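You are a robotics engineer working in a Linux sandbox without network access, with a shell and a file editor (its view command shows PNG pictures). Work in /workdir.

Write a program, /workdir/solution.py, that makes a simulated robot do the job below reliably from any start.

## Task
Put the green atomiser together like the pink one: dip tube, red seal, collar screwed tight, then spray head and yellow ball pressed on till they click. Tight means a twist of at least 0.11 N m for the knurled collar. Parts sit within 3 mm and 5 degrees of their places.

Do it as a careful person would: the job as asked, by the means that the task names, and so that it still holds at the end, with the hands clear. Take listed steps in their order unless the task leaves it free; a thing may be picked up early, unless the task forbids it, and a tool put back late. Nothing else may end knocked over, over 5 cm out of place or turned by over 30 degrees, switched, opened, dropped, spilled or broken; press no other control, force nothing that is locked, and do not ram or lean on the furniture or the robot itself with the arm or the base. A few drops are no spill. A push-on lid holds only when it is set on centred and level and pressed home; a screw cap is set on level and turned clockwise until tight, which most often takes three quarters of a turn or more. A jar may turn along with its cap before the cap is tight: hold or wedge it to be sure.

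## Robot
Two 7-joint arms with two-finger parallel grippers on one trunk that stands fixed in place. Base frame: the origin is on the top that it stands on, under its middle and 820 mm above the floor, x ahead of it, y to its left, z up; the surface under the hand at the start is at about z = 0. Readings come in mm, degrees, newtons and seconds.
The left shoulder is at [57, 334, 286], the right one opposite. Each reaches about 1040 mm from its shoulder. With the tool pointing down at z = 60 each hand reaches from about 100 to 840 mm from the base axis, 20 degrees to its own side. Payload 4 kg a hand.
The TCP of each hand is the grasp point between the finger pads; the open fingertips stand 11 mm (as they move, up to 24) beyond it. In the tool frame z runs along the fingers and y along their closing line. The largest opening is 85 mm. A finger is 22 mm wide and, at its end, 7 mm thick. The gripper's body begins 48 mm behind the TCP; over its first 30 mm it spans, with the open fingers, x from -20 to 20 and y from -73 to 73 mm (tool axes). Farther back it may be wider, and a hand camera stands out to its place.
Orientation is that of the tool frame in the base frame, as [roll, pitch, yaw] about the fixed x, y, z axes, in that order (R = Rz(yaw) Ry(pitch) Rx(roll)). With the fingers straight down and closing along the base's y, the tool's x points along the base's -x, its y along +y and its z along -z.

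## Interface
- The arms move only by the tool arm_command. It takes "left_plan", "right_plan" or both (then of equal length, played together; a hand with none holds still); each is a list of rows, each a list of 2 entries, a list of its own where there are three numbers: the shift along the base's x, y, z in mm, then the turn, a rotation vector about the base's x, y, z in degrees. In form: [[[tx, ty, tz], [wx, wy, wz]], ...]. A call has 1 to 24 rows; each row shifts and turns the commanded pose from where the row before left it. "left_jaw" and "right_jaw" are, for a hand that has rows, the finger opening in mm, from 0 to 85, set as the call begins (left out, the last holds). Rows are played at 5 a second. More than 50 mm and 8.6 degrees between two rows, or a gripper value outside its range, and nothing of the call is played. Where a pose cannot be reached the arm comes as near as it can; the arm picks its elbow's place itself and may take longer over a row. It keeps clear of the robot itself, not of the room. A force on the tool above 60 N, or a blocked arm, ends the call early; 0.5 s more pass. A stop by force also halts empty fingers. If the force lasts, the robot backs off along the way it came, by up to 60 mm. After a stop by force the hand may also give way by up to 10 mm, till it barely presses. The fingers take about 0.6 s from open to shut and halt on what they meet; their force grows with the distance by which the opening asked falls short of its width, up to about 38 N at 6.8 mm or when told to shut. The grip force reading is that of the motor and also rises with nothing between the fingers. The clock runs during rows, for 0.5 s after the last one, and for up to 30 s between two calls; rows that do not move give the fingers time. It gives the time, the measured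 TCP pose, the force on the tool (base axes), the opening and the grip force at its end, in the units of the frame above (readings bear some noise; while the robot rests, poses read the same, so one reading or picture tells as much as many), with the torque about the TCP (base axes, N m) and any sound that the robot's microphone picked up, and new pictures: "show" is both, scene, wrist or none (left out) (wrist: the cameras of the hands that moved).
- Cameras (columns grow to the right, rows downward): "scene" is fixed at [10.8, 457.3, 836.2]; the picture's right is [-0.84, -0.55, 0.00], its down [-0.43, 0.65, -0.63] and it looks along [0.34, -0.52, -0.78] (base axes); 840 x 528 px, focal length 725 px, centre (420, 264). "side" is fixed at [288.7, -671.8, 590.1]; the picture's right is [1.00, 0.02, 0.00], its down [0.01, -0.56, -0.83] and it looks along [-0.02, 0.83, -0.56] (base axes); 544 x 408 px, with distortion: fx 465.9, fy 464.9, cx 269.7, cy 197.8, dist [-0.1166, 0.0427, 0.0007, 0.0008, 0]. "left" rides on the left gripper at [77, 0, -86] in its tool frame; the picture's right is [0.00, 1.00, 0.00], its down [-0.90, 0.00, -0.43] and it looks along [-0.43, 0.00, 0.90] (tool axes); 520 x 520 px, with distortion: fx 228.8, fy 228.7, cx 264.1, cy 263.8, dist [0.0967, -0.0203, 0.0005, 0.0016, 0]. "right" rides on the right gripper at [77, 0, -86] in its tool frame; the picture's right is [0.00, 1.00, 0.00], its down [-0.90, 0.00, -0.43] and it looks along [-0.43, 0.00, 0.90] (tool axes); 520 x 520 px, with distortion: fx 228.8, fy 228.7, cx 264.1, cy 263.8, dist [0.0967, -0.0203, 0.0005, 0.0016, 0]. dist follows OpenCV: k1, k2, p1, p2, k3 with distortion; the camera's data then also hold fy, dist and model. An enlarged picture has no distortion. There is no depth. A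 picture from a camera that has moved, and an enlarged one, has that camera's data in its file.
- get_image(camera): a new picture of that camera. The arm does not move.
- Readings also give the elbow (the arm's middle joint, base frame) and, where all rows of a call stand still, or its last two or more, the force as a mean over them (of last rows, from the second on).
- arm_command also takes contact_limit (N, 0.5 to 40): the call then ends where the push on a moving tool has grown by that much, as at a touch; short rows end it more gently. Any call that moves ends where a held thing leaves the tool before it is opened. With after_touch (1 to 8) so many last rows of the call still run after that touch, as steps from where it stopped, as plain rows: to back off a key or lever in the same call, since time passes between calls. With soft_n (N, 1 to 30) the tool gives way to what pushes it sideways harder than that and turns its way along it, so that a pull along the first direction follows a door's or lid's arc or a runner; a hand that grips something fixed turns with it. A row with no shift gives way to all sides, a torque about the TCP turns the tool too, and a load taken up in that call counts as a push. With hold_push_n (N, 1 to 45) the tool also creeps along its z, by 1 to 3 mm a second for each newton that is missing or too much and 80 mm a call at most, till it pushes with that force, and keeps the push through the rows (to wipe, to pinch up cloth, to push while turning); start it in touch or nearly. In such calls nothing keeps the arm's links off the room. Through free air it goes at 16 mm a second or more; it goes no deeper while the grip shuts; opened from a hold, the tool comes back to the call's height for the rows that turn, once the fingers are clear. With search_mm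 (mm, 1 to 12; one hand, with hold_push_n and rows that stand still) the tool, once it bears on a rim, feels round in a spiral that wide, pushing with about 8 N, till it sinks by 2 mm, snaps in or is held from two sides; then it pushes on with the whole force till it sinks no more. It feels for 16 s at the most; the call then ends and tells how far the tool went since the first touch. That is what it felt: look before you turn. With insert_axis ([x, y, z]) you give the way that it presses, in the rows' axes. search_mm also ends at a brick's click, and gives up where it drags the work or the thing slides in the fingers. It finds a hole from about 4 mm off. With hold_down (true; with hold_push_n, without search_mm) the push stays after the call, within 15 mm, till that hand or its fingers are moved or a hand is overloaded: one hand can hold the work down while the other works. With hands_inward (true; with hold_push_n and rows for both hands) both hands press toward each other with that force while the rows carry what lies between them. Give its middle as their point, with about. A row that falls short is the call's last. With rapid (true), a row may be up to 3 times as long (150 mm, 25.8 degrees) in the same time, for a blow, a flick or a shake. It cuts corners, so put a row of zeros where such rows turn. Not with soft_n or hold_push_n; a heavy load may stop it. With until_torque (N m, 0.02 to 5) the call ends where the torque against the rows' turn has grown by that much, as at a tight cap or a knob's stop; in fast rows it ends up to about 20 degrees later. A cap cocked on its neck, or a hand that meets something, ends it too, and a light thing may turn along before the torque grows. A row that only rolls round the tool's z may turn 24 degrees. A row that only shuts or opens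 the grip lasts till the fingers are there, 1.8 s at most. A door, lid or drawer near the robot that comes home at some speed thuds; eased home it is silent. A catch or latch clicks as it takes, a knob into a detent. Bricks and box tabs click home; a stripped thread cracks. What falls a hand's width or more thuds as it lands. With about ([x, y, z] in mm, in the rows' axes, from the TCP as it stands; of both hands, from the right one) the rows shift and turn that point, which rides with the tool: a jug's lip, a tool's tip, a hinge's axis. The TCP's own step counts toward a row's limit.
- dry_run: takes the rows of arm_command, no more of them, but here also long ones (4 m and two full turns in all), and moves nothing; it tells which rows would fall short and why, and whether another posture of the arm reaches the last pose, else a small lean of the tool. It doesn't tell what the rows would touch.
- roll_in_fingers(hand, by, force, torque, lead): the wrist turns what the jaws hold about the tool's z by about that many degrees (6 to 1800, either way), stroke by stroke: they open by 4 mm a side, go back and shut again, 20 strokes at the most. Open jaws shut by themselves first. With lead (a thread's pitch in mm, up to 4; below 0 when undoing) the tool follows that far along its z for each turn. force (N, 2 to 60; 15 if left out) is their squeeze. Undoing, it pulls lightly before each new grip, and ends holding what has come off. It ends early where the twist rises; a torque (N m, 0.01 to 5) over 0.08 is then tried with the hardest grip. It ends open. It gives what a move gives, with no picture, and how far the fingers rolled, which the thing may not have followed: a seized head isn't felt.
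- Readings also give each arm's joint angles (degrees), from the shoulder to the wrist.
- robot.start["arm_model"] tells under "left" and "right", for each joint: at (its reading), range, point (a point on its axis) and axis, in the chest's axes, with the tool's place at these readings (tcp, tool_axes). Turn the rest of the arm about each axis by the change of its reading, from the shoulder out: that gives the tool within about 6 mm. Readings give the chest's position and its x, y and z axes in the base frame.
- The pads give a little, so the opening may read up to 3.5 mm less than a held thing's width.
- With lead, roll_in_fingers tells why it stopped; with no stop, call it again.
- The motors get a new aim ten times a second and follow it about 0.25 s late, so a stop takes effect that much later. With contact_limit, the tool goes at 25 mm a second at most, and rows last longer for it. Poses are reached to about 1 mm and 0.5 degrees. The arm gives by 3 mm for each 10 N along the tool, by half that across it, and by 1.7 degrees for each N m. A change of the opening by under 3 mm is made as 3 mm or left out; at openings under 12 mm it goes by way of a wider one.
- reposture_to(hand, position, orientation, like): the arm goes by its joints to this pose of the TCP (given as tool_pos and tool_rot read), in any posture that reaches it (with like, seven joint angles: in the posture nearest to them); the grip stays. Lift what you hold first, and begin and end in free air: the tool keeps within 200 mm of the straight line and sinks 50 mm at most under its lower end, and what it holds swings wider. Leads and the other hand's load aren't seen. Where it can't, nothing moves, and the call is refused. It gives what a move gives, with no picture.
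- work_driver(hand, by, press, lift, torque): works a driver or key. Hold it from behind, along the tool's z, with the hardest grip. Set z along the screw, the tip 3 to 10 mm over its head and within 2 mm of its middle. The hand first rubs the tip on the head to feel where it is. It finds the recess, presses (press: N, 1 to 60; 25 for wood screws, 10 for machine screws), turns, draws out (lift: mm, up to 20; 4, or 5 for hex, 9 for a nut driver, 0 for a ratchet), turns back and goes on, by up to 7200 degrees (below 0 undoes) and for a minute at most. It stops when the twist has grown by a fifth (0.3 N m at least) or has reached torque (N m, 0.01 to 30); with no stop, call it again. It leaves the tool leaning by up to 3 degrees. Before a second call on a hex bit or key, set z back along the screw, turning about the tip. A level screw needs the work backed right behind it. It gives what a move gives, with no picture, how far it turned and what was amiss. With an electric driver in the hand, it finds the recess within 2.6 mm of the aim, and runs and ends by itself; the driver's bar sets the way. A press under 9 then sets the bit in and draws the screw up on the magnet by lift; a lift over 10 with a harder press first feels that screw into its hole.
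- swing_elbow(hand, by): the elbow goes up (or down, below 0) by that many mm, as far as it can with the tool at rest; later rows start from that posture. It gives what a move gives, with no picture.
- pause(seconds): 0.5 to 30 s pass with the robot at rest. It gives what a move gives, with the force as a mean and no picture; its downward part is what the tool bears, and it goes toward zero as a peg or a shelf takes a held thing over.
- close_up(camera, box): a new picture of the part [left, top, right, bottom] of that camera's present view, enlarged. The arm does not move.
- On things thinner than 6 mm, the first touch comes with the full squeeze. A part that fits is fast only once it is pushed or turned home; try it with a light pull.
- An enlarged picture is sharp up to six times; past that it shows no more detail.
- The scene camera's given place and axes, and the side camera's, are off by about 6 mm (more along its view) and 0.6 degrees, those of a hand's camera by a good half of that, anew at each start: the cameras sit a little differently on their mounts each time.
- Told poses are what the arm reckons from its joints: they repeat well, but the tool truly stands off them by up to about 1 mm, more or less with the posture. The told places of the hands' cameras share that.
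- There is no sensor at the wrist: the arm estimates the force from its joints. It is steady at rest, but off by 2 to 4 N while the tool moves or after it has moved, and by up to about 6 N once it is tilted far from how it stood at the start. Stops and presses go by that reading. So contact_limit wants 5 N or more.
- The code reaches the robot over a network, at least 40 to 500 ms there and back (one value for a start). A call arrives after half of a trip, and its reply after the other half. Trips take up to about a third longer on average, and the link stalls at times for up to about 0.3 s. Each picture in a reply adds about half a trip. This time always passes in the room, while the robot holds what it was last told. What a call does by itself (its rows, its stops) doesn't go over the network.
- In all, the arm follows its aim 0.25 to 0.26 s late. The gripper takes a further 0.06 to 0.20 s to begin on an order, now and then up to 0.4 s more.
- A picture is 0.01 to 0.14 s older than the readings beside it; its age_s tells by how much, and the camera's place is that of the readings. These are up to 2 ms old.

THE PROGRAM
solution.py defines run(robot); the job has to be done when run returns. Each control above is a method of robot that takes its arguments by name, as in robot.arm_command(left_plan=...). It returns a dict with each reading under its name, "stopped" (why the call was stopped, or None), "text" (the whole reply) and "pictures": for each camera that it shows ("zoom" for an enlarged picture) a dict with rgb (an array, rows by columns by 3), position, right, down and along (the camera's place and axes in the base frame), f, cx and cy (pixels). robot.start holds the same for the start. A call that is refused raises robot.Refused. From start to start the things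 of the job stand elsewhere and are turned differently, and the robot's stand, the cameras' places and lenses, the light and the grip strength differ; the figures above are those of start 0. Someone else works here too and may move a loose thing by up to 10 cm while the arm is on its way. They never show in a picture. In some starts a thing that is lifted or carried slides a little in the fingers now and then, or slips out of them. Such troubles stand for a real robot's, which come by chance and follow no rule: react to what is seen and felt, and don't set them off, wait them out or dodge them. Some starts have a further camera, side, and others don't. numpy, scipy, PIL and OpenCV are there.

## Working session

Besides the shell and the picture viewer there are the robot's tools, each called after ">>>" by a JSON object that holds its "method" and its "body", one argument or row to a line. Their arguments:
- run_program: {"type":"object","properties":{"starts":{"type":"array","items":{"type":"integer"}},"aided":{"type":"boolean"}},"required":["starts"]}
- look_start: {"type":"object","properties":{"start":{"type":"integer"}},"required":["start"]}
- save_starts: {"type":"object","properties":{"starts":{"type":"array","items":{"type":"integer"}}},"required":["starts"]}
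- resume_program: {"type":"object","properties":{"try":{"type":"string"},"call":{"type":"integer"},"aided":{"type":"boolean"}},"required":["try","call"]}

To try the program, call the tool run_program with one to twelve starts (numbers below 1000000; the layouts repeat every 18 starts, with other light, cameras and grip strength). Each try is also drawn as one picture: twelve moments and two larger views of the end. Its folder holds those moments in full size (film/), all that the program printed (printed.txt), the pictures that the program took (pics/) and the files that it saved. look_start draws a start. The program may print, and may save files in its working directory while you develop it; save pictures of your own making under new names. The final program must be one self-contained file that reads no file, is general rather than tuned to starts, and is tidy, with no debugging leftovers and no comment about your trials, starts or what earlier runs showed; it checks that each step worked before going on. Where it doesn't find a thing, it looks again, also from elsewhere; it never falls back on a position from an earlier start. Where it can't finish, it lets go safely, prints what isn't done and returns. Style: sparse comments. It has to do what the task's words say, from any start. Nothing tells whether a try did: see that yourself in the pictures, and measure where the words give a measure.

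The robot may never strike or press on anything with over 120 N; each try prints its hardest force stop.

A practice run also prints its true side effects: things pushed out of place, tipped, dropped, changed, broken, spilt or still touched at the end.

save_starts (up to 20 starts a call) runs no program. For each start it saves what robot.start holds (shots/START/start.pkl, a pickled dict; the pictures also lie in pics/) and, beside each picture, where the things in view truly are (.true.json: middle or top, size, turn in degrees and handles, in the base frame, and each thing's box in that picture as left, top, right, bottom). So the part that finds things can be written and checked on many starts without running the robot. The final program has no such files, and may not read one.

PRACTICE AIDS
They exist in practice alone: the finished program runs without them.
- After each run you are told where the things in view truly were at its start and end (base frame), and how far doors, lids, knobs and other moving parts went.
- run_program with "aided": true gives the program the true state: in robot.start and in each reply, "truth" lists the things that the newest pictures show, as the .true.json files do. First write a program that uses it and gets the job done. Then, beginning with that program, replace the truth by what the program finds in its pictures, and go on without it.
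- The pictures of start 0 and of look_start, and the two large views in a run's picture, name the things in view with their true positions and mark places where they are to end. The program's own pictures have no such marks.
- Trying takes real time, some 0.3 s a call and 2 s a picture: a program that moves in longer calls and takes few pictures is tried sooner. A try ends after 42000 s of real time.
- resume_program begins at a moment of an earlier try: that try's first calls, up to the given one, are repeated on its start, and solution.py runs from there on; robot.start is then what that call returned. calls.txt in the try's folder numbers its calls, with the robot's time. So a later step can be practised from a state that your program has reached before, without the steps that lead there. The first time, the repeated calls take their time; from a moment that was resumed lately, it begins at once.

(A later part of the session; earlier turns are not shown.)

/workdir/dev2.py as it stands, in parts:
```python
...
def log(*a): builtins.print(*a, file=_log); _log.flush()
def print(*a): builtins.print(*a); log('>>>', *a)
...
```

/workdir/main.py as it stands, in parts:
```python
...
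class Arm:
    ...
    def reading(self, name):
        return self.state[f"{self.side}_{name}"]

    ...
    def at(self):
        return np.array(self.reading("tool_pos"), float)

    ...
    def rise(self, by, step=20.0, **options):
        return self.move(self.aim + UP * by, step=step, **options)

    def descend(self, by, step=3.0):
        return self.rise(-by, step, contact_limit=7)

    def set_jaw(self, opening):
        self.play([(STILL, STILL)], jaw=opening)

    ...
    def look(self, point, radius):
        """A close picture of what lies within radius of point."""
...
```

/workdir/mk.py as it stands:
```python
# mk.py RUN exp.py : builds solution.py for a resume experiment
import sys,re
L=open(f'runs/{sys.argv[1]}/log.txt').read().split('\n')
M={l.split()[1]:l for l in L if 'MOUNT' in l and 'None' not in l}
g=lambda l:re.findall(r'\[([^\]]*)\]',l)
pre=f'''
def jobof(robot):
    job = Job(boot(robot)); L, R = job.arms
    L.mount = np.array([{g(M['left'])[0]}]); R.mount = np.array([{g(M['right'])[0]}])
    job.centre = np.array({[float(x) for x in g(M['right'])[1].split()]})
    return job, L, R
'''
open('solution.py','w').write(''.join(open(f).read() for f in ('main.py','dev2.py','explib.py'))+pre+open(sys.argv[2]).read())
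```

>>> {"method": "run_program", "body": {
  "starts": [59,60,61,62,63,66,67,68],
  "aided": true
}}

```text
start 59: the program ran to its end; ended at 427 s after 245 calls; force stops 0; side effects: none; picture: runs/030_start59/film.png
truly, at the start (base frame, mm): dip tube middle [297.0, 178.0, 56.0], turned -92.0 degrees; neck seal middle [275.0, 254.0, 26.0], turned -92.0 degrees; knurled collar middle [189.0, 232.0, 21.0], turned -92.0 degrees; spray head middle [219.0, -124.0, 26.0], turned -92.0 degrees; squeeze ball middle [172.0, -196.0, 36.0], turned -92.0 degrees; wax warmer plug middle [596.0, 201.0, 260.0], turned -92.0 degrees; roller heater plug middle [605.0, 431.0, 260.0], turned -92.0 degrees; nail lamp plug middle [588.0, 1.0, 260.0], turned -92.0 degrees; make-up lamp switch middle [584.0, -89.0, 375.0], turned to 50.0 degrees (shut 0.0, open 50.0); nail lamp button middle [471.0, -119.0, 109.0], slid to -0.0 (shut 0.0, open 3.0); roller heater lid middle [469.0, 371.0, 102.0], turned to -0.0 degrees (shut 0.0, open 95.0); toothbrush charger plug middle [580.0, -198.0, 260.0], turned -92.0 degrees; nail lamp middle [453.0, -63.0, 53.0], turned -92.0 degrees; ring box middle [512.0, -217.0, 497.0], turned -91.0 degrees; green atomiser bottle middle [234.0, -40.0, 49.0], turned -92.0 degrees; nail lamp cord middle [574.0, 10.0, 81.0]
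truly, at the end (base frame, mm): dip tube middle [233.0, -41.0, 72.0], turned -103.0 degrees; neck seal middle [233.0, -40.0, 90.0], turned -79.0 degrees; knurled collar middle [234.0, -41.0, 86.0], turned -139.0 degrees; spray head middle [229.0, -40.0, 118.0], turned -95.0 degrees; squeeze ball middle [234.0, -41.0, 147.0], turned -83.0 degrees; lavender oil bottle pump middle [297.0, -553.0, 157.0], slid to -0.0 (shut 0.0, open 14.0); oil diffuser lid middle [438.0, -543.0, 108.0], turned to -0.0 degrees (shut 0.0, open 100.0); lavender oil bottle middle [303.0, -553.0, 67.0], turned -92.0 degrees; ultrasonic cleaner lid middle [461.0, 617.0, 99.0], turned to -0.0 degrees (shut 0.0, open 100.0); hot roller middle [309.0, 483.0, 30.0], turned 88.0 degrees; diffuser button middle [367.0, -540.0, 21.0], slid to -0.0 (shut 0.0, open 3.0); hair dryer switch middle [300.0, 426.0, 48.0], turned to -0.0 degrees (shut 0.0, open 50.0); cleaner start button middle [387.0, 570.0, 25.0], slid to -0.0 (shut 0.0, open 3.0); oil diffuser middle [436.0, -543.0, 45.0], turned -92.0 degrees; roller heater lid middle [469.0, 371.0, 102.0], turned to -0.0 degrees (shut 0.0, open 95.0); hair dryer plug middle [608.0, 511.0, 260.0], turned -92.0 degrees
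truly, parts that move: make-up lamp switch turns from 0 (shut) to 50 (open) degrees: 50 at the start, 50 to 50 on the way, 50 at the end; nail lamp button slides from 0 (shut) to 3 (open) mm: -0 at the start, -0 to -0 on the way, -0 at the end; roller heater lid turns from 0 (shut) to 95 (open) degrees: -0 at the start, -0 to -0 on the way, -0 at the end; ultrasonic cleaner lid turns from 0 (shut) to 100 (open) degrees: -0 at the start, -0 to -0 on the way, -0 at the end; hair dryer switch turns from 0 (shut) to 50 (open) degrees: -0 at the start, -0 to -0 on the way, -0 at the end; cleaner start button slides from 0 (shut) to 3 (open) mm: -0 at the start, -0 to -0 on the way, -0 at the end; oil diffuser lid turns from 0 (shut) to 100 (open) degrees: -0 at the start, -0 to -0 on the way, -0 at the end; wax heat dial turns from 0 (shut) to 140 (open) degrees: 0 at the start, 0 to 0 on the way, 0 at the end
The atomiser is put together.

start 60: the program ran to its end; ended at 410 s after 200 calls; force stops 0; side effects: none; picture: runs/030_start60/film.png
truly, at the start (base frame, mm): dip tube middle [336.0, 196.0, 56.0], turned -87.0 degrees; neck seal middle [307.0, 270.0, 26.0], turned -87.0 degrees; knurled collar middle [223.0, 240.0, 21.0], turned -87.0 degrees; spray head middle [286.0, -112.0, 26.0], turned -87.0 degrees; squeeze ball middle [246.0, -188.0, 36.0], turned -87.0 degrees; ring box middle [586.0, -177.0, 497.0], turned -85.0 degrees; wax warmer plug middle [631.0, 247.0, 260.0], turned -87.0 degrees; nail lamp plug middle [642.0, 47.0, 260.0], turned -87.0 degrees; toothbrush charger plug middle [653.0, -152.0, 260.0], turned -87.0 degrees; roller heater plug middle [618.0, 477.0, 260.0], turned -87.0 degrees; nail lamp button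 middle [536.0, -84.0, 109.0], slid to -0.0 (shut 0.0, open 3.0); roller heater lid middle [489.0, 405.0, 102.0], turned to -0.0 degrees (shut 0.0, open 95.0); curling wand plug middle [657.0, -242.0, 260.0], turned -87.0 degrees; hair dryer plug middle [614.0, 557.0, 260.0], turned -87.0 degrees; nail lamp middle [513.0, -30.0, 53.0], turned -87.0 degrees; battery charger plug middle [661.0, -307.0, 260.0], turned -87.0 degrees
truly, at the end (base frame, mm): dip tube middle [293.0, -27.0, 72.0], turned -86.0 degrees; neck seal middle [293.0, -26.0, 90.0], turned -87.0 degrees; knurled collar middle [293.0, -27.0, 86.0], turned -124.0 degrees; spray head middle [289.0, -27.0, 118.0], turned -88.0 degrees; squeeze ball middle [294.0, -27.0, 147.0], turned -87.0 degrees; lavender oil bottle pump middle [404.0, -531.0, 157.0], slid to -0.0 (shut 0.0, open 14.0); lavender oil bottle middle [410.0, -531.0, 67.0], turned -87.0 degrees; ultrasonic cleaner lid middle [457.0, 648.0, 99.0], turned to -0.0 degrees (shut 0.0, open 100.0); hair dryer switch middle [315.0, 443.0, 48.0], turned to -0.0 degrees (shut 0.0, open 50.0); hot roller middle [319.0, 501.0, 30.0], turned 93.0 degrees; cleaner start button middle [388.0, 594.0, 25.0], slid to -0.0 (shut 0.0, open 3.0); oil diffuser lid middle [544.0, -509.0, 108.0], turned to -0.0 degrees (shut 0.0, open 100.0); roller heater lid middle [489.0, 405.0, 102.0], turned to -0.0 degrees (shut 0.0, open 95.0); hair dryer middle [299.0, 409.0, 36.0], turned -87.0 degrees; curling wand middle [291.0, -452.0, 18.0], turned -87.0 degrees; hair dryer plug middle [614.0, 557.0, 260.0], turned -87.0 degrees
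truly, parts that move: nail lamp button slides from 0 (shut) to 3 (open) mm: -0 at the start, -0 to -0 on the way, -0 at the end; roller heater lid turns from 0 (shut) to 95 (open) degrees: -0 at the start, -0 to -0 on the way, -0 at the end; ultrasonic cleaner lid turns from 0 (shut) to 100 (open) degrees: -0 at the start, -0 to -0 on the way, -0 at the end; hair dryer switch turns from 0 (shut) to 50 (open) degrees: -0 at the start, -0 to -0 on the way, -0 at the end; cleaner start button slides from 0 (shut) to 3 (open) mm: -0 at the start, -0 to -0 on the way, -0 at the end; lavender oil bottle pump slides from 0 (shut) to 14 (open) mm: -0 at the start, -0 to -0 on the way, -0 at the end; oil diffuser lid turns from 0 (shut) to 100 (open) degrees: -0 at the start, -0 to -0 on the way, -0 at the end; wax heat dial turns from 0 (shut) to 140 (open) degrees: 0 at the start, 0 to 0 on the way, 0 at the end
The atomiser is put together.

start 61: the program ran to its end; ended at 373 s after 254 calls; force stops 0; side effects: none; picture: runs/030_start61/film.png
truly, at the start (base frame, mm): dip tube middle [390.0, 101.0, 56.0], turned -102.0 degrees; neck seal middle [381.0, 180.0, 26.0], turned -102.0 degrees; knurled collar middle [293.0, 173.0, 21.0], turned -102.0 degrees; spray head middle [262.0, -183.0, 26.0], turned -102.0 degrees; squeeze ball middle [203.0, -246.0, 36.0], turned -102.0 degrees; make-up lamp switch middle [628.0, -211.0, 375.0], turned to 50.0 degrees (shut 0.0, open 50.0); nail lamp plug middle [647.0, -123.0, 260.0], turned -102.0 degrees; nail lamp button middle [510.0, -221.0, 109.0], slid to -0.0 (shut 0.0, open 3.0); toothbrush charger plug middle [605.0, -318.0, 260.0], turned -102.0 degrees; nail lamp middle [502.0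, -163.0, 53.0], turned -102.0 degrees; curling wand plug middle [586.0, -406.0, 260.0], turned -102.0 degrees; finished pink atomiser middle [307.0, -265.0, 92.0], turned -102.0 degrees; green atomiser bottle middle [290.0, -103.0, 49.0], turned -102.0 degrees; nail lamp cord middle [634.0, -111.0, 81.0]; toothbrush charger cord middle [593.0, -302.0, 85.0]; wax heat dial middle [451.0, 63.0, 40.0], turned to 0.0 degrees (shut 0.0, open 140.0)
truly, at the end (base frame, mm): dip tube middle [291.0, -103.0, 72.0], turned -102.0 degrees; neck seal middle [325.0, 4.0, 14.0], turned -105.0 degrees; knurled collar middle [293.0, 173.0, 21.0], turned -102.0 degrees; spray head middle [262.0, -183.0, 26.0], turned -102.0 degrees; squeeze ball middle [203.0, -246.0, 36.0], turned -102.0 degrees; lavender oil bottle pump middle [266.0, -619.0, 157.0], slid to -0.0 (shut 0.0, open 14.0); oil diffuser lid middle [407.0, -634.0, 108.0], turned to -0.0 degrees (shut 0.0, open 100.0); lavender oil bottle middle [272.0, -620.0, 67.0], turned -102.0 degrees; diffuser button middle [336.0, -619.0, 21.0], slid to -0.0 (shut 0.0, open 3.0); sprung minus contact middle [416.0, -472.0, 24.0], slid to -0.0 (shut 0.0, open 4.0); oil diffuser middle [404.0, -633.0, 45.0], turned -102.0 degrees; oil diffuser cord middle [532.0, -588.0, 83.0]; rechargeable cell middle [296.0, -437.0, 8.0], turned -82.0 degrees; battery charger middle [428.0, -475.0, 14.0], turned -102.0 degrees; curling wand switch middle [193.0, -414.0, 44.0], turned to -0.0 degrees (shut 0.0, open 50.0); curling wand middle [177.0, -513.0, 18.0], turned -102.0 degrees
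truly, parts that move: make-up lamp switch turns from 0 (shut) to 50 (open) degrees: 50 at the start, 50 to 50 on the way, 50 at the end; nail lamp button slides from 0 (shut) to 3 (open) mm: -0 at the start, -0 to -0 on the way, -0 at the end; wax heat dial turns from 0 (shut) to 140 (open) degrees: 0 at the start, 0 to 0 on the way, 0 at the end; hair dryer switch turns from 0 (shut) to 50 (open) degrees: -0 at the start, -0 to -0 on the way, -0 at the end; lavender oil bottle pump slides from 0 (shut) to 14 (open) mm: -0 at the start, -0 to -0 on the way, -0 at the end; oil diffuser lid turns from 0 (shut) to 100 (open) degrees: -0 at the start, -0 to -0 on the way, -0 at the end; diffuser button slides from 0 (shut) to 3 (open) mm: -0 at the start, -0 to -0 on the way, -0 at the end; sprung minus contact slides from 0 (shut) to 4 (open) mm: -0 at the start, -0 to -0 on the way, -0 at the end
Starting over: the seal slipped out of the fingers.
Starting over: the fingers did not close on the seal.
Starting over: the fingers did not close on the seal.
Starting over: the fingers did not close on the seal.
Starting over: the fingers did not close on the seal.
Starting over: the fingers did not close on the seal.
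Starting over: the fingers did not close on the seal.
Starting over: the fingers did not close on the seal.
Starting over: the fingers did not close on the seal.
Starting over: the fingers did not close on the seal.
Starting over: the fingers did not close on the seal.
Starting over: the fingers did not close on the seal.
Stopped: too many tries. Not done: seal, collar, spray head, ball.

start 62: the program ran to its end; ended at 394 s after 232 calls; force stops 0; side effects: none; picture: runs/030_start62/film.png
truly, at the start (base frame, mm): dip tube middle [333.0, 169.0, 56.0], turned -89.0 degrees; neck seal middle [307.0, 243.0, 26.0], turned -89.0 degrees; knurled collar middle [222.0, 217.0, 21.0], turned -89.0 degrees; spray head middle [273.0, -137.0, 26.0], turned -89.0 degrees; squeeze ball middle [230.0, -212.0, 36.0], turned -89.0 degrees; roller heater plug middle [625.0, 440.0, 260.0], turned -89.0 degrees; wax warmer plug middle [630.0, 210.0, 260.0], turned -89.0 degrees; roller heater lid middle [493.0, 372.0, 102.0], turned to -0.0 degrees (shut 0.0, open 95.0); hair dryer plug middle [624.0, 520.0, 260.0], turned -89.0 degrees; nail lamp plug middle [634.0, 10.0, 260.0], turned -89.0 degrees; nail lamp button middle [524.0, -117.0, 109.0], slid to -0.0 (shut 0.0, open 3.0); toothbrush charger plug middle [638.0, -190.0, 260.0], turned -89.0 degrees; roller heater cord middle [610.0, 449.0, 82.0]; wax warmer cord middle [616.0, 220.0, 83.0]; nail lamp middle [503.0, -63.0, 53.0], turned -89.0 degrees; ring box middle [570.0, -212.0, 497.0], turned -87.0 degrees
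truly, at the end (base frame, mm): dip tube middle [283.0, -53.0, 72.0], turned -92.0 degrees; neck seal middle [283.0, -53.0, 90.0], turned -93.0 degrees; knurled collar middle [283.0, -53.0, 86.0], turned -117.0 degrees; spray head middle [279.0, -53.0, 118.0], turned -90.0 degrees; squeeze ball middle [283.0, -53.0, 147.0], turned -89.0 degrees; lavender oil bottle pump middle [376.0, -560.0, 157.0], slid to -0.0 (shut 0.0, open 14.0); lavender oil bottle middle [382.0, -560.0, 67.0], turned -89.0 degrees; ultrasonic cleaner lid middle [470.0, 617.0, 99.0], turned to -0.0 degrees (shut 0.0, open 100.0); oil diffuser lid middle [517.0, -543.0, 108.0], turned to -0.0 degrees (shut 0.0, open 100.0); hot roller middle [327.0, 474.0, 30.0], turned 91.0 degrees; cleaner start button middle [399.0, 565.0, 25.0], slid to -0.0 (shut 0.0, open 3.0); diffuser button middle [445.0, -544.0, 21.0], slid to -0.0 (shut 0.0, open 3.0); curling wand middle [266.0, -477.0, 18.0], turned -89.0 degrees; hair dryer middle [304.0, 383.0, 36.0], turned -89.0 degrees; curling wand switch middle [259.0, -378.0, 44.0], turned to -0.0 degrees (shut 0.0, open 50.0); ultrasonic cleaner middle [466.0, 617.0, 48.0], turned -89.0 degrees
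truly, parts that move: roller heater lid turns from 0 (shut) to 95 (open) degrees: -0 at the start, -0 to -0 on the way, -0 at the end; nail lamp button slides from 0 (shut) to 3 (open) mm: -0 at the start, -0 to -0 on the way, -0 at the end; roller heater switch turns from 0 (shut) to 50 (open) degrees: -0 at the start, -0 to -0 on the way, -0 at the end; ring box lid turns from 0 (shut) to 115 (open) degrees: -0 at the start, -0 to -0 on the way, -0 at the end; ultrasonic cleaner lid turns from 0 (shut) to 100 (open) degrees: -0 at the start, -0 to -0 on the way, -0 at the end; cleaner start button slides from 0 (shut) to 3 (open) mm: -0 at the start, -0 to -0 on the way, -0 at the end; lavender oil bottle pump slides from 0 (shut) to 14 (open) mm: -0 at the start, -0 to -0 on the way, -0 at the end; oil diffuser lid turns from 0 (shut) to 100 (open) degrees: -0 at the start, -0 to -0 on the way, -0 at the end
The atomiser is put together.

start 63: the program ran to its end; ended at 338 s after 259 calls; force stops 0; side effects: none; picture: runs/030_start63/film.png
truly, at the start (base frame, mm): dip tube middle [323.0, 238.0, 56.0], turned -78.0 degrees; neck seal middle [283.0, 306.0, 26.0], turned -78.0 degrees; knurled collar middle [205.0, 264.0, 21.0], turned -78.0 degrees; spray head middle [322.0, -74.0, 26.0], turned -78.0 degrees; squeeze ball middle [294.0, -155.0, 36.0], turned -78.0 degrees; finished pink atomiser middle [396.0, -130.0, 92.0], turned -78.0 degrees; green atomiser bottle middle [315.0, 12.0, 49.0], turned -78.0 degrees; nail lamp button middle [564.0, -7.0, 109.0], slid to -0.0 (shut 0.0, open 3.0); wax warmer plug middle [607.0, 334.0, 260.0], turned -78.0 degrees; nail lamp middle [533.0, 42.0, 53.0], turned -78.0 degrees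; make-up lamp switch middle [667.0, 50.0, 375.0], turned to 50.0 degrees (shut 0.0, open 50.0); toothbrush charger plug middle [690.0, -57.0, 260.0], turned -78.0 degrees; atomiser work board middle [295.0, 79.0, 35.0], turned -78.0 degrees; ring box middle [628.0, -92.0, 497.0], turned -77.0 degrees; nail lamp plug middle [648.0, 138.0, 260.0], turned -78.0 degrees; roller heater lid middle [443.0, 468.0, 102.0], turned to -0.0 degrees (shut 0.0, open 95.0)
truly, at the end (base frame, mm): dip tube middle [314.0, 12.0, 72.0], turned -78.0 degrees; neck seal middle [351.0, -64.0, 14.0], turned -141.0 degrees; knurled collar middle [205.0, 265.0, 21.0], turned -78.0 degrees; spray head middle [321.0, -73.0, 26.0], turned -94.0 degrees; squeeze ball middle [293.0, -155.0, 36.0], turned -78.0 degrees; roller heater lid middle [443.0, 468.0, 102.0], turned to -0.0 degrees (shut 0.0, open 95.0); lavender oil bottle pump middle [502.0, -470.0, 157.0], slid to -0.0 (shut 0.0, open 14.0); hair dryer plug middle [543.0, 637.0, 260.0], turned -78.0 degrees; hair dryer switch middle [265.0, 479.0, 48.0], turned to -0.0 degrees (shut 0.0, open 50.0); ultrasonic cleaner lid middle [374.0, 704.0, 99.0], turned to -0.0 degrees (shut 0.0, open 100.0); hot roller middle [260.0, 537.0, 30.0], turned 102.0 degrees; hair dryer cord middle [460.0, 621.0, 56.0]; cleaner start button middle [314.0, 640.0, 25.0], slid to -0.0 (shut 0.0, open 3.0); hair dryer middle [255.0, 444.0, 36.0], turned -78.0 degrees; roller heater middle [443.0, 468.0, 35.0], turned -78.0 degrees; roller heater cord middle [542.0, 565.0, 82.0]
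truly, parts that move: nail lamp button slides from 0 (shut) to 3 (open) mm: -0 at the start, -0 to -0 on the way, -0 at the end; make-up lamp switch turns from 0 (shut) to 50 (open) degrees: 50 at the start, 50 to 50 on the way, 50 at the end; roller heater lid turns from 0 (shut) to 95 (open) degrees: -0 at the start, -0 to -0 on the way, -0 at the end; hair dryer switch turns from 0 (shut) to 50 (open) degrees: -0 at the start, -0 to -0 on the way, -0 at the end; ultrasonic cleaner lid turns from 0 (shut) to 100 (open) degrees: -0 at the start, -0 to -0 on the way, -0 at the end; cleaner start button slides from 0 (shut) to 3 (open) mm: -0 at the start, -0 to -0 on the way, -0 at the end; wax heat dial turns from 0 (shut) to 140 (open) degrees: 0 at the start, 0 to 0 on the way, 0 at the end; curling wand switch turns from 0 (shut) to 50 (open) degrees: -0 at the start, -0 to -0 on the way, -0 at the end
Starting over: the seal slipped out of the fingers.
Starting over: the fingers did not close on the seal.
Starting over: the fingers met something beside the seal.
Starting over: the fingers did not close on the seal.
Starting over: the fingers did not close on the seal.
Starting over: the fingers did not close on the seal.
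Starting over: the fingers did not close on the seal.
Starting over: the fingers did not close on the seal.
Starting over: the fingers did not close on the seal.
Starting over: the fingers did not close on the seal.
Starting over: the fingers did not close on the seal.
Starting over: the fingers did not close on the seal.
Stopped: too many tries. Not done: seal, collar, spray head, ball.

start 66: the program ran to its end; ended at 364 s after 219 calls; force stops 0; side effects: none; picture: runs/030_start66/film.png
truly, at the start (base frame, mm): dip tube middle [387.0, 108.0, 56.0], turned -96.0 degrees; neck seal middle [370.0, 185.0, 26.0], turned -96.0 degrees; knurled collar middle [283.0, 170.0, 21.0], turned -96.0 degrees; spray head middle [288.0, -188.0, 26.0], turned -96.0 degrees; squeeze ball middle [237.0, -256.0, 36.0], turned -96.0 degrees; nail lamp plug middle [665.0, -88.0, 260.0], turned -96.0 degrees; toothbrush charger plug middle [643.0, -287.0, 260.0], turned -96.0 degrees; nail lamp button middle [539.0, -200.0, 109.0], slid to -0.0 (shut 0.0, open 3.0); wax warmer plug middle [687.0, 110.0, 260.0], turned -96.0 degrees; roller heater lid middle [572.0, 289.0, 102.0], turned to -0.0 degrees (shut 0.0, open 95.0); wax heat dial middle [451.0, 76.0, 40.0], turned to 0.0 degrees (shut 0.0, open 140.0); roller heater switch middle [495.0, 222.0, 28.0], turned to -0.0 degrees (shut 0.0, open 50.0); hair dryer switch middle [407.0, 355.0, 48.0], turned to -0.0 degrees (shut 0.0, open 50.0); wax warmer middle [539.0, 66.0, 38.0], turned -96.0 degrees; hair dryer middle [386.0, 324.0, 36.0], turned -96.0 degrees; nail lamp middle [525.0, -144.0, 53.0], turned -96.0 degrees
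truly, at the end (base frame, mm): dip tube middle [309.0, -105.0, 72.0], turned -96.0 degrees; neck seal middle [309.0, -105.0, 90.0], turned -97.0 degrees; knurled collar middle [309.0, -105.0, 86.0], turned -115.0 degrees; spray head middle [305.0, -105.0, 118.0], turned -97.0 degrees; squeeze ball middle [309.0, -106.0, 147.0], turned -70.0 degrees; lavender oil bottle pump middle [336.0, -621.0, 157.0], slid to -0.0 (shut 0.0, open 14.0); lavender oil bottle middle [343.0, -622.0, 67.0], turned -96.0 degrees; oil diffuser lid middle [478.0, -621.0, 108.0], turned to -0.0 degrees (shut 0.0, open 100.0); curling wand switch middle [244.0, -425.0, 44.0], turned to -0.0 degrees (shut 0.0, open 50.0); diffuser button middle [407.0, -613.0, 21.0], slid to -0.0 (shut 0.0, open 3.0); curling wand middle [238.0, -525.0, 18.0], turned -96.0 degrees; rechargeable cell middle [348.0, -437.0, 8.0], turned -76.0 degrees; hot roller middle [420.0, 411.0, 30.0], turned 84.0 degrees; sprung minus contact middle [471.0, -460.0, 24.0], slid to -0.0 (shut 0.0, open 4.0); oil diffuser middle [475.0, -621.0, 45.0], turned -96.0 degrees; hair dryer switch middle [407.0, 355.0, 48.0], turned to -0.0 degrees (shut 0.0, open 50.0)
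truly, parts that move: nail lamp button slides from 0 (shut) to 3 (open) mm: -0 at the start, -0 to -0 on the way, -0 at the end; roller heater lid turns from 0 (shut) to 95 (open) degrees: -0 at the start, -0 to -0 on the way, -0 at the end; wax heat dial turns from 0 (shut) to 140 (open) degrees: 0 at the start, 0 to 0 on the way, 0 at the end; roller heater switch turns from 0 (shut) to 50 (open) degrees: -0 at the start, -0 to -0 on the way, -0 at the end; hair dryer switch turns from 0 (shut) to 50 (open) degrees: -0 at the start, -0 to -0 on the way, -0 at the end; ultrasonic cleaner lid turns from 0 (shut) to 100 (open) degrees: -0 at the start, -0 to -0 on the way, -0 at the end; cleaner start button slides from 0 (shut) to 3 (open) mm: -0 at the start, -0 to -0 on the way, -0 at the end; curling wand switch turns from 0 (shut) to 50 (open) degrees: -0 at the start, -0 to -0 on the way, -0 at the end
The atomiser is put together.

start 67: the program ran to its end; ended at 364 s after 211 calls; force stops 0; side effects: none; picture: runs/030_start67/film.png
truly, at the start (base frame, mm): dip tube middle [333.0, 211.0, 56.0], turned -84.0 degrees; neck seal middle [299.0, 283.0, 26.0], turned -84.0 degrees; knurled collar middle [218.0, 249.0, 21.0], turned -84.0 degrees; spray head middle [301.0, -99.0, 26.0], turned -84.0 degrees; squeeze ball middle [265.0, -177.0, 36.0], turned -84.0 degrees; roller heater plug middle [599.0, 508.0, 260.0], turned -84.0 degrees; hair dryer plug middle [590.0, 587.0, 260.0], turned -84.0 degrees; nail lamp button middle [549.0, -57.0, 109.0], slid to -0.0 (shut 0.0, open 3.0); toothbrush charger plug middle [669.0, -119.0, 260.0], turned -84.0 degrees; finished pink atomiser middle [369.0, -162.0, 92.0], turned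 -84.0 degrees; wax warmer plug middle [624.0, 279.0, 260.0], turned -84.0 degrees; roller heater lid middle [474.0, 428.0, 102.0], turned to -0.0 degrees (shut 0.0, open 95.0); nail lamp middle [523.0, -4.0, 53.0], turned -84.0 degrees; ring box middle [604.0, -147.0, 497.0], turned -82.0 degrees; nail lamp plug middle [647.0, 80.0, 260.0], turned -84.0 degrees; toothbrush charger cord middle [653.0, -107.0, 85.0]
truly, at the end (base frame, mm): dip tube middle [302.0, -14.0, 72.0], turned -79.0 degrees; neck seal middle [303.0, -13.0, 90.0], turned -84.0 degrees; knurled collar middle [302.0, -13.0, 86.0], turned -132.0 degrees; spray head middle [298.0, -14.0, 118.0], turned -87.0 degrees; squeeze ball middle [303.0, -13.0, 147.0], turned -84.0 degrees; lavender oil bottle pump middle [442.0, -511.0, 157.0], slid to -0.0 (shut 0.0, open 14.0); ultrasonic cleaner lid middle [428.0, 670.0, 99.0], turned to -0.0 degrees (shut 0.0, open 100.0); hair dryer switch middle [298.0, 457.0, 48.0], turned to -0.0 degrees (shut 0.0, open 50.0); lavender oil bottle middle [448.0, -510.0, 67.0], turned -84.0 degrees; hot roller middle [299.0, 514.0, 30.0], turned 96.0 degrees; roller heater lid middle [474.0, 428.0, 102.0], turned to -0.0 degrees (shut 0.0, open 95.0); cleaner start button middle [362.0, 612.0, 25.0], slid to -0.0 (shut 0.0, open 3.0); hair dryer plug middle [590.0, 587.0, 260.0], turned -84.0 degrees; hair dryer middle [284.0, 422.0, 36.0], turned -84.0 degrees; roller heater plug middle [599.0, 508.0, 260.0], turned -84.0 degrees; hair dryer cord middle [505.0, 579.0, 56.0]
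truly, parts that move: nail lamp button slides from 0 (shut) to 3 (open) mm: -0 at the start, -0 to -0 on the way, -0 at the end; roller heater lid turns from 0 (shut) to 95 (open) degrees: -0 at the start, -0 to -0 on the way, -0 at the end; ring box lid turns from 0 (shut) to 115 (open) degrees: -0 at the start, -0 to -0 on the way, -0 at the end; ultrasonic cleaner lid turns from 0 (shut) to 100 (open) degrees: -0 at the start, -0 to -0 on the way, -0 at the end; hair dryer switch turns from 0 (shut) to 50 (open) degrees: -0 at the start, -0 to -0 on the way, -0 at the end; cleaner start button slides from 0 (shut) to 3 (open) mm: -0 at the start, -0 to -0 on the way, -0 at the end; wax heat dial turns from 0 (shut) to 140 (open) degrees: 0 at the start, 0 to 0 on the way, 0 at the end; curling wand switch turns from 0 (shut) to 50 (open) degrees: -0 at the start, -0 to -0 on the way, -0 at the end
The atomiser is put together.

start 68: the program ran to its end; ended at 356 s after 192 calls; force stops 0; side effects: none; picture: runs/030_start68/film.png
truly, at the start (base frame, mm): dip tube middle [367.0, 153.0, 56.0], turned -91.0 degrees; neck seal middle [343.0, 228.0, 26.0], turned -91.0 degrees; knurled collar middle [258.0, 205.0, 21.0], turned -91.0 degrees; spray head middle [295.0, -151.0, 26.0], turned -91.0 degrees; squeeze ball middle [250.0, -223.0, 36.0], turned -91.0 degrees; wax warmer plug middle [665.0, 183.0, 260.0], turned -91.0 degrees; make-up lamp switch middle [660.0, -107.0, 375.0], turned to 50.0 degrees (shut 0.0, open 50.0); roller heater lid middle [535.0, 350.0, 102.0], turned to -0.0 degrees (shut 0.0, open 95.0); nail lamp plug middle [662.0, -17.0, 260.0], turned -91.0 degrees; nail lamp button middle [547.0, -140.0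, 109.0], slid to -0.0 (shut 0.0, open 3.0); toothbrush charger plug middle [658.0, -217.0, 260.0], turned -91.0 degrees; ring box middle [590.0, -237.0, 497.0], turned -89.0 degrees; roller heater plug middle [669.0, 413.0, 260.0], turned -91.0 degrees; wax warmer cord middle [651.0, 194.0, 83.0]; roller heater switch middle [464.0, 276.0, 28.0], turned to -0.0 degrees (shut 0.0, open 50.0); wax heat dial middle [434.0, 127.0, 40.0], turned to 0.0 degrees (shut 0.0, open 140.0)
truly, at the end (base frame, mm): dip tube middle [309.0, -66.0, 72.0], turned -92.0 degrees; neck seal middle [309.0, -66.0, 90.0], turned -92.0 degrees; knurled collar middle [308.0, -66.0, 86.0], turned -107.0 degrees; spray head middle [305.0, -66.0, 118.0], turned -91.0 degrees; squeeze ball middle [309.0, -67.0, 147.0], turned -91.0 degrees; lavender oil bottle pump middle [383.0, -577.0, 157.0], slid to -0.0 (shut 0.0, open 14.0); lavender oil bottle middle [389.0, -577.0, 67.0], turned -91.0 degrees; oil diffuser lid middle [524.0, -565.0, 108.0], turned to -0.0 degrees (shut 0.0, open 100.0); hot roller middle [372.0, 458.0, 30.0], turned 89.0 degrees; ultrasonic cleaner lid middle [521.0, 595.0, 99.0], turned to -0.0 degrees (shut 0.0, open 100.0); hair dryer switch middle [364.0, 401.0, 48.0], turned to -0.0 degrees (shut 0.0, open 50.0); cleaner start button middle [448.0, 547.0, 25.0], slid to -0.0 (shut 0.0, open 3.0); curling wand middle [276.0, -490.0, 18.0], turned -91.0 degrees; curling wand switch middle [272.0, -390.0, 44.0], turned to -0.0 degrees (shut 0.0, open 50.0); diffuser button middle [452.0, -564.0, 21.0], slid to -0.0 (shut 0.0, open 3.0); hair dryer middle [346.0, 368.0, 36.0], turned -91.0 degrees
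truly, parts that move: make-up lamp switch turns from 0 (shut) to 50 (open) degrees: 50 at the start, 50 to 50 on the way, 50 at the end; roller heater lid turns from 0 (shut) to 95 (open) degrees: -0 at the start, -0 to -0 on the way, -0 at the end; nail lamp button slides from 0 (shut) to 3 (open) mm: -0 at the start, -0 to -0 on the way, -0 at the end; roller heater switch turns from 0 (shut) to 50 (open) degrees: -0 at the start, -0 to -0 on the way, -0 at the end; wax heat dial turns from 0 (shut) to 140 (open) degrees: 0 at the start, 0 to 0 on the way, 0 at the end; hair dryer switch turns from 0 (shut) to 50 (open) degrees: -0 at the start, -0 to -0 on the way, -0 at the end; ultrasonic cleaner lid turns from 0 (shut) to 100 (open) degrees: -0 at the start, -0 to -0 on the way, -0 at the end; cleaner start button slides from 0 (shut) to 3 (open) mm: -0 at the start, -0 to -0 on the way, -0 at the end
The atomiser is put together.
```

```bash
cd /workdir && for s in 61 63; do awk '/== pick seal/{f=1} f' runs/030_start$s/log.txt | sed -E 's/  J \[.*//; s/^   T.*(k seal \[[^;]*).*/    \1/' | grep -vE "spot|zs15" | cut -c1-130 | head -62 | tail -56; echo; done
```

```text
   dry 0 0 True
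#65 123s l  {'jaw': 33.7} [380.6, 179.4, 213.7] y0 F [-1, 0, 0] gap 33.1   
#66 125s l   [380.9, 179.2, 60.9] y-0 F [0, 0, -1] gap 33.1   
    k seal [381, 180, 26] y-102 t0
   fit v22 seal [381.28 179.37  23.99] tool [-0.38  0.24 36.91] lean [0. 0.] sup 0.98 zs0
#68 127s l  {'cl': 7} [380.7, 179.3, 47.7] y0 F [0, 1, 0] gap 33.1   
#69 128s l  {'jaw': 0.0} [380.8, 179.2, 47.8] y0 F [0, 1, 0] gap 19.2   
#70 130s l   [380.6, 179.2, 67.9] y0 F [0, 1, -1] gap 19.2   
== set_on seal None
#71 132s l   [380.2, 178.6, 212.8] y-0 F [0, 1, 0] gap 18.8   
#72 134s l   [307.5, -49.4, 212.4] y0 F [0, 1, 1] gap 0.0 stopped in row 7 (left hand): the held thing left the tool; the commande
>>> Starting over: the seal slipped out of the fingers.
== pick seal
#73 135s l   [307.4, -49.3, 214.8] y0 F [-1, 0, 0] gap 0.0   
#74 137s l  {'jaw': 85.0} [330.1, 150.2, 270.2] y-0 F [0, 0, 2] gap 84.8   
    k seal [324, 3, 14] y-105 t0
#76 140s l  {'jaw': 85.0} [330.1, -99.3, 271.4] y-0 F [0, 1, 0] gap 84.8   
    k seal [324, 3, 14] y-105 t0
#78 146s l   [330.7, 539.2, 271.7] y70 F [0, 1, -1] gap 84.8   
#79 149s r   [321.6, 7.0, 215.1] y0 F [0, 0, -1] gap 26.4   
    k seal [324, 3, 14] y-105 t0
   fit v25 seal [324.11   3.16  12.  ] tool [ -4.61  -3.86 203.07] lean [-0. -0.] sup 0.96 zs0
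   dry 0 0 True
#82 152s r  {'jaw': 33.7} [325.3, 2.5, 216.4] y0 F [0, 1, -1] gap 33.6   
#83 154s r   [325.1, 3.0, 51.2] y0 F [0, 0, -1] gap 33.6   
    k seal [324, 3, 14] y-105 t0
   fit v26 seal [324.37   3.12  11.99] tool [ 0.32 -0.02 39.21] lean [-0. -0.] sup 0.98 zs0
#85 155s r   [324.9, 2.9, 51.1] y0 F [0, 1, -1] gap 33.6   
#86 156s r   [324.3, 2.8, 51.6] y0 F [-1, 0, -1] gap 33.6   
#87 158s r  {'cl': 7} [324.3, 3.0, 35.9] y0 F [0, 0, 0] gap 33.6   
#88 159s r  {'jaw': 0.0} [324.4, 3.0, 37.2] y0 F [-1, -1, 3] gap 8.8   
#89 161s r  {'jaw': 33.7} [324.3, 2.8, 36.0] y0 F [1, 0, 0] gap 34.0   
>>> Starting over: the fingers did not close on the seal.
== pick seal
#90 163s r   [324.2, 3.0, 215.6] y0 F [0, 0, -2] gap 34.0   
#91 164s r  {'jaw': 85.0} [330.4, 150.0, 271.2] y0 F [0, 0, -2] gap 85.2   
    k seal [324, 2, 14] y-104 t0
#93 167s r  {'jaw': 85.0} [331.4, -100.2, 270.8] y0 F [-1, 1, -1] gap 85.2   
    k seal [324, 2, 14] y-104 t0
#95 170s r   [323.2, 6.6, 215.4] y0 F [0, 0, -2] gap 85.2   
    k seal [324, 2, 14] y-104 t0
   fit v29 seal [324.09   2.99  12.  ] tool [ -2.65  -5.39 203.35] lean [-0.  0.] sup 0.97 zs0
   dry 0 0 True
#98 173s r  {'jaw': 33.7} [324.9, 2.6, 215.1] y0 F [0, 0, -1] gap 34.0   
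#99 175s r   [325.4, 2.7, 50.6] y0 F [0, 1, -1] gap 34.0   
    k seal [324, 2, 14] y-104 t0
   fit v30 seal [324.31   2.92  12.  ] tool [ 0.69 -0.05 38.61] lean [-0. -0.] sup 0.99 zs0
#101 177s r   [324.0, 2.8, 51.0] y0 F [0, -1, -1] gap 34.0   
#102 178s r  {'cl': 7} [324.2, 3.3, 35.6] y0 F [-1, 0, 0] gap 34.0   
#103 180s r  {'jaw': 0.0} [324.3, 3.4, 37.1] y0 F [0, -1, 2] gap 8.8   
#104 181s r  {'jaw': 33.7} [324.2, 3.2, 35.9] y0 F [0, 0, -2] gap 34.0   
>>> Starting over: the fingers did not close on the seal.
== pick seal
#105 183s r   [323.9, 2.8, 215.4] y0 F [0, 0, -2] gap 34.0   
#106 184s r  {'jaw': 85.0} [331.1, 149.5, 270.8] y0 F [-1, 1, -1] gap 85.2   
    k seal [324, 3, 14] y-105 t0

#63 98s r  {'jaw': 33.7} [282.0, 305.1, 200.7] y0 F [-2, 0, 0] gap 33.7   
#64 99s r   [282.2, 305.1, 62.2] y0 F [0, 1, 1] gap 33.7   
    k seal [283, 306, 26] y-78 t0
   fit v21 seal [282.68 306.36  23.98] tool [-0.48  1.19 38.22] lean [ 0. -0.] sup 0.99 zs0
#66 100s r   [282.4, 305.6, 62.6] y0 F [-1, 0, 1] gap 33.7   
#67 101s r   [282.6, 306.5, 62.6] y0 F [1, 1, 0] gap 33.7   
#68 103s r  {'cl': 7} [282.6, 306.3, 47.7] y0 F [0, 0, 3] gap 33.7   
#69 104s r  {'jaw': 0.0} [282.7, 306.3, 47.7] y0 F [0, 0, 3] gap 19.1   
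#70 105s r   [282.6, 306.2, 68.1] y0 F [1, 1, -1] gap 19.1   
== set_on seal None
#71 106s r   [282.1, 305.8, 197.4] y0 F [1, -1, 0] gap 19.1   
#72 109s r   [313.0, 9.2, 215.0] y0 F [-1, 0, 0] gap 0.0 stopped in row 8 (right hand): the held thing left the tool; the commande
>>> Starting over: the seal slipped out of the fingers.
== pick seal
#73 110s r  {'jaw': 33.7} [313.1, 9.3, 215.0] y0 F [-1, 0, -1] gap 34.1   
#74 112s r   [312.9, 9.3, 147.5] y0 F [1, 2, 0] gap 34.1   
    k seal [347, -63, 14] y-143 t0
   fit v22 seal [313.94  12.01  85.79] tool [-1.15  2.6  61.72] lean [-2.5 -3.6] sup 0.34 zs2.5
#76 114s r   [313.3, 9.2, 213.8] y0 F [-1, -1, 0] gap 34.1   
#77 116s r  {'jaw': 85.0} [328.7, 148.3, 270.5] y0 F [-2, 0, 0] gap 85.1   
    k seal [347, -63, 14] y-143 t0
#79 119s r  {'jaw': 85.0} [328.7, -100.9, 269.7] y0 F [-1, -1, 1] gap 85.1   
    k seal [347, -63, 14] y-143 t0
#81 122s r   [328.0, -541.8, 269.8] y-70 F [0, 1, -1] gap 85.1   
#82 126s l   [343.4, -54.2, 213.1] y0 F [-1, 0, 0] gap 85.1   
    k seal [347, -63, 14] y-143 t0
   fit v25 seal [347.29 -62.42  12.  ] tool [ -3.54  -6.47 201.17] lean [0. 0.] sup 0.99 zs0
   dry -20 0 True
#85 129s l  {'jaw': 33.7} [345.9, -63.2, 212.7] y-20 F [0, 1, -1] gap 33.7   
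#86 130s l   [346.5, -65.2, 52.7] y-20 tilt1.1,0.3 F [-1, 0, 9] gap 34.3   
    k seal [347, -63, 14] y-143 t0
   fit v26 seal [347.24 -62.4   12.  ] tool [ 0.49  3.66 40.64] lean [-0.  0.] sup 0.99 zs0
#88 132s l   [346.9, -63.9, 53.0] y-20 tilt1.2,0.3 F [-2, -1, 12] gap 34.3   
#89 133s l   [347.7, -62.6, 53.2] y-20 tilt1.2,0.4 F [-1, 0, 9] gap 34.1   
#90 134s l   [347.7, -62.6, 53.2] y-20 tilt1.2,0.3 F [-1, 0, 9] gap 34.1   
#91 135s l   [347.5, -63.1, 53.1] y-20 tilt1.2,0.3 F [-2, 0, 8] gap 34.3   
#92 136s l   [347.8, -62.2, 53.4] y-20 tilt0.9,0.4 F [0, 0, 9] gap 34.1   
#93 137s l   [347.6, -62.8, 53.3] y-20 tilt0.9,0.4 F [0, 0, 8] gap 34.1   
#94 138s l  {'cl': 7} [350.3, -60.4, 37.2] y-20 F [0, -1, -1] gap 33.7 TOUCH  
#95 139s l  {'jaw': 0.0} [350.0, -60.7, 38.4] y-20 F [0, 0, -2] gap 0.0   
#96 140s l  {'jaw': 33.7} [350.2, -60.5, 37.6] y-20 F [1, 1, -2] gap 34.1   
>>> Starting over: the fingers did not close on the seal.
== pick seal
#97 143s l   [351.1, -60.7, 214.7] y-20 F [0, 0, -1] gap 34.1   
#98 145s l  {'jaw': 85.0} [328.7, 150.1, 270.8] y0 F [0, 0, -2] gap 85.1   
    k seal [347, -62, 14] y-143 t0
#100 148s l  {'jaw': 85.0} [329.3, -99.0, 271.4] y0 F [-1, 0, -1] gap 85.1   
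    k seal [347, -62, 14] y-143 t0
#102 150s l   [342.5, -53.7, 216.2] y0 F [1, 2, -2] gap 85.1   
    k seal [347, -62, 14] y-143 t0
   fit v29 seal [346.8  -61.16  12.  ] tool [ -4.65  -6.04 204.24] lean [0. 0.] sup 0.98 zs0
   dry -20 0 True
#105 151s l  {'jaw': 33.7} [346.2, -61.4, 215.8] y-20 F [0, 1, -2] gap 34.3   
#106 153s l   [346.1, -62.8, 53.4] y-20 F [-1, 1, 5] gap 34.3   
    k seal [347, -62, 14] y-143 t0
   fit v30 seal [346.71 -61.54  11.99] tool [-0.14  1.9  41.39] lean [ 0. -0.] sup 0.99 zs0
```

```bash
cd /workdir && python3 - <<'E'
import cv2,glob
print(sorted(glob.glob('runs/030_start63/film/*')))
E
grep -E "^#8[5-9]|^#9[0-5]" runs/030_start63/log.txt | sed -E 's/.*(#[0-9]+).*  J/\1 J/'
```

```text
['runs/030_start63/film/00_0s.png', 'runs/030_start63/film/01_21s.png', 'runs/030_start63/film/02_47s.png', 'runs/030_start63/film/03_66s.png', 'runs/030_start63/film/04_84s.png', 'runs/030_start63/film/05_109s.png', 'runs/030_start63/film/06_134s.png', 'runs/030_start63/film/07_169s.png', 'runs/030_start63/film/08_200s.png', 'runs/030_start63/film/09_235s.png', 'runs/030_start63/film/10_297s.png', 'runs/030_start63/film/11_338s.png']
#85 J [38, 31, -25, 86, 13, 66, 135] [232, 204, 649]
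#86 J [41, 44, -20, 97, 20, 42, 130] [282, 145, 592]
#88 J [40, 44, -20, 98, 20, 41, 130] [283, 147, 593]
#89 J [40, 43, -20, 98, 20, 41, 130] [283, 148, 593]
#90 J [40, 43, -20, 98, 20, 41, 130] [283, 148, 593]
#91 J [40, 44, -20, 98, 20, 41, 130] [283, 148, 593]
#92 J [40, 44, -20, 98, 20, 42, 130] [283, 147, 593]
#93 J [41, 44, -20, 98, 20, 42, 130] [282, 147, 593]
#94 J [40, 45, -20, 98, 21, 40, 129] [290, 141, 583]
#95 J [40, 45, -20, 98, 21, 40, 129] [289, 141, 584]
```

View /workdir/runs/030_start63/film.png

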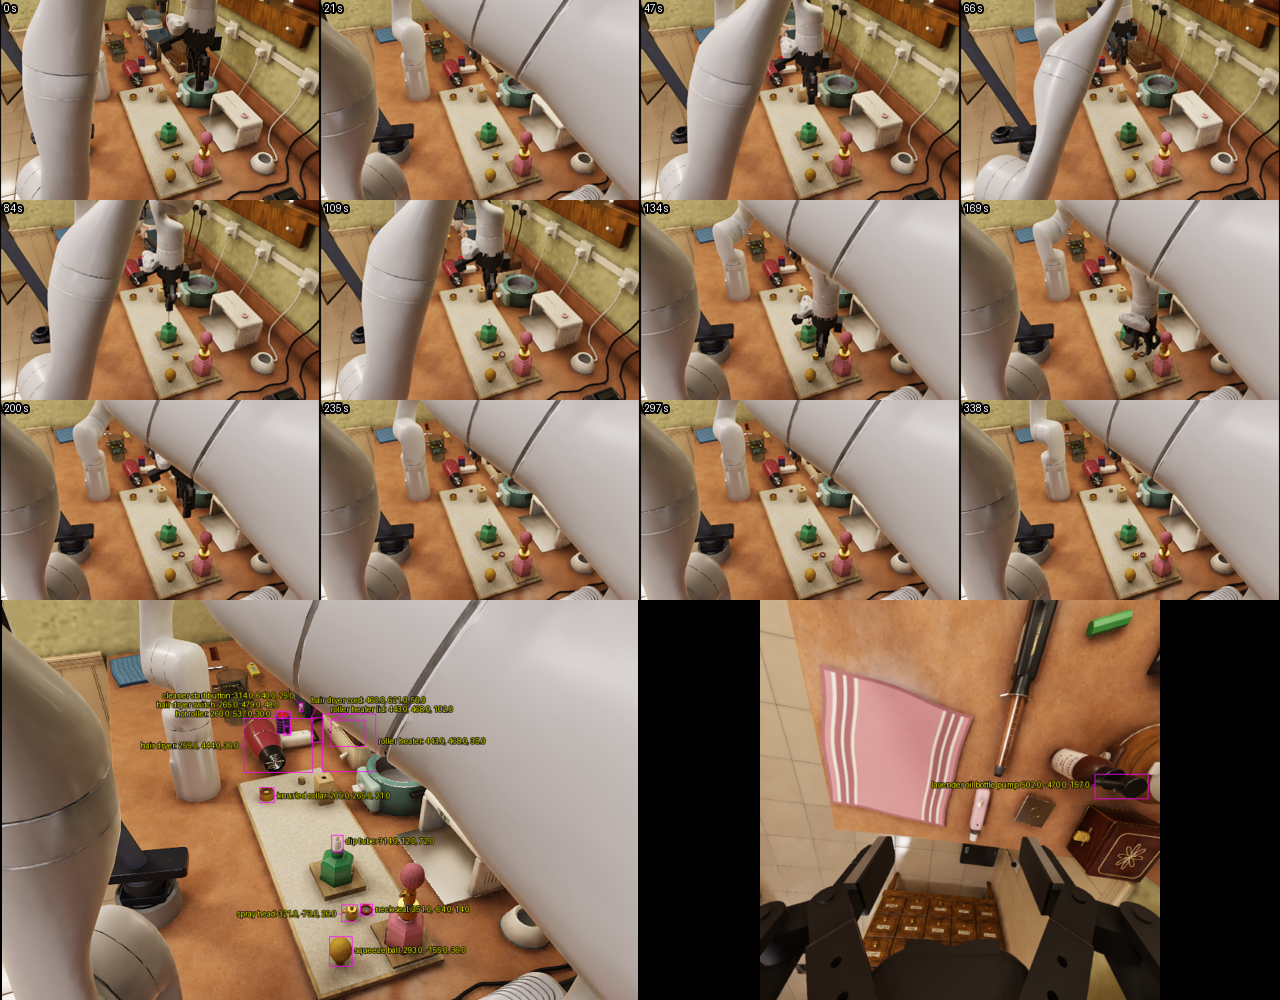

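```bash
cd /workdir && cat > exp40.py <<'E'

def run(robot):
    job, L, R = jobof(robot); arm = R
    N = ('neck seal',)
    def snap(tag):
        v = arm.look(arm.at + arm.axes @ [0, 0, 22], 25); log('  grip', tag, arm.reading('grip_force'))
    arm.descend(arm.at[2] - 37.2)
    for jaw in (18.5,):
        arm.set_jaw(jaw); snap(jaw)
    arm.rise(8, step=4); snap('up')
    for jaw in (15.5, 12.5, 0):
        arm.set_jaw(jaw); snap(jaw)
    arm.set_jaw(17); snap(17)
E
python3 mk.py 030_start61 exp40.py
```

```text
(no output)
```

>>> {"method": "resume_program", "body": {
  "try": "030_start61",
  "call": 86,
  "aided": true
}}

```text
start 61: the program ran to its end; ended at 171 s after 16 calls; force stops 0; side effects: none; picture: runs/031_start61/film.png
truly, at the start (base frame, mm): dip tube middle [390.0, 101.0, 56.0], turned -102.0 degrees; neck seal middle [381.0, 180.0, 26.0], turned -102.0 degrees; knurled collar middle [293.0, 173.0, 21.0], turned -102.0 degrees; spray head middle [262.0, -183.0, 26.0], turned -102.0 degrees; squeeze ball middle [203.0, -246.0, 36.0], turned -102.0 degrees; make-up lamp switch middle [628.0, -211.0, 375.0], turned to 50.0 degrees (shut 0.0, open 50.0); nail lamp plug middle [647.0, -123.0, 260.0], turned -102.0 degrees; nail lamp button middle [510.0, -221.0, 109.0], slid to -0.0 (shut 0.0, open 3.0); toothbrush charger plug middle [605.0, -318.0, 260.0], turned -102.0 degrees; nail lamp middle [502.0, -163.0, 53.0], turned -102.0 degrees; curling wand plug middle [586.0, -406.0, 260.0], turned -102.0 degrees; finished pink atomiser middle [307.0, -265.0, 92.0], turned -102.0 degrees; green atomiser bottle middle [290.0, -103.0, 49.0], turned -102.0 degrees; nail lamp cord middle [634.0, -111.0, 81.0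]; toothbrush charger cord middle [593.0, -302.0, 85.0]; wax heat dial middle [451.0, 63.0, 40.0], turned to 0.0 degrees (shut 0.0, open 140.0)
truly, at the end (base frame, mm): dip tube middle [291.0, -103.0, 72.0], turned -102.0 degrees; neck seal middle [324.0, 2.0, 14.0], turned -105.0 degrees; knurled collar middle [293.0, 173.0, 21.0], turned -102.0 degrees; spray head middle [262.0, -183.0, 26.0], turned -102.0 degrees; squeeze ball middle [203.0, -246.0, 36.0], turned -102.0 degrees; atomiser work board middle [300.0, -33.0, 35.0], turned -102.0 degrees; green atomiser bottle middle [290.0, -103.0, 49.0], turned -102.0 degrees; wax heat dial middle [451.0, 63.0, 40.0], turned to 0.0 degrees (shut 0.0, open 140.0); wax warmer middle [537.0, 44.0, 38.0], turned -102.0 degrees; finished pink atomiser middle [307.0, -265.0, 92.0], turned -102.0 degrees; nail lamp middle [502.0, -163.0, 53.0], turned -102.0 degrees; nail lamp button middle [510.0, -221.0, 109.0], slid to -0.0 (shut 0.0, open 3.0); hot roller middle [454.0, 399.0, 30.0], turned 78.0 degrees; hair dryer switch middle [435.0, 345.0, 48.0], turned to -0.0 degrees (shut 0.0, open 50.0); hair dryer middle [411.0, 316.0, 36.0], turned -102.0 degrees; nail lamp cord middle [634.0, -111.0, 81.0]
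truly, parts that move: make-up lamp switch turns from 0 (shut) to 50 (open) degrees: 50 at the start, 50 to 50 on the way, 50 at the end; nail lamp button slides from 0 (shut) to 3 (open) mm: -0 at the start, -0 to -0 on the way, -0 at the end; wax heat dial turns from 0 (shut) to 140 (open) degrees: 0 at the start, 0 to 0 on the way, 0 at the end; hair dryer switch turns from 0 (shut) to 50 (open) degrees: -0 at the start, -0 to -0 on the way, -0 at the end; lavender oil bottle pump slides from 0 (shut) to 14 (open) mm: -0 at the start, -0 to -0 on the way, -0 at the end; oil diffuser lid turns from 0 (shut) to 100 (open) degrees: -0 at the start, -0 to -0 on the way, -0 at the end; diffuser button slides from 0 (shut) to 3 (open) mm: -0 at the start, -0 to -0 on the way, -0 at the end; sprung minus contact slides from 0 (shut) to 4 (open) mm: -0 at the start, -0 to -0 on the way, -0 at the end
```

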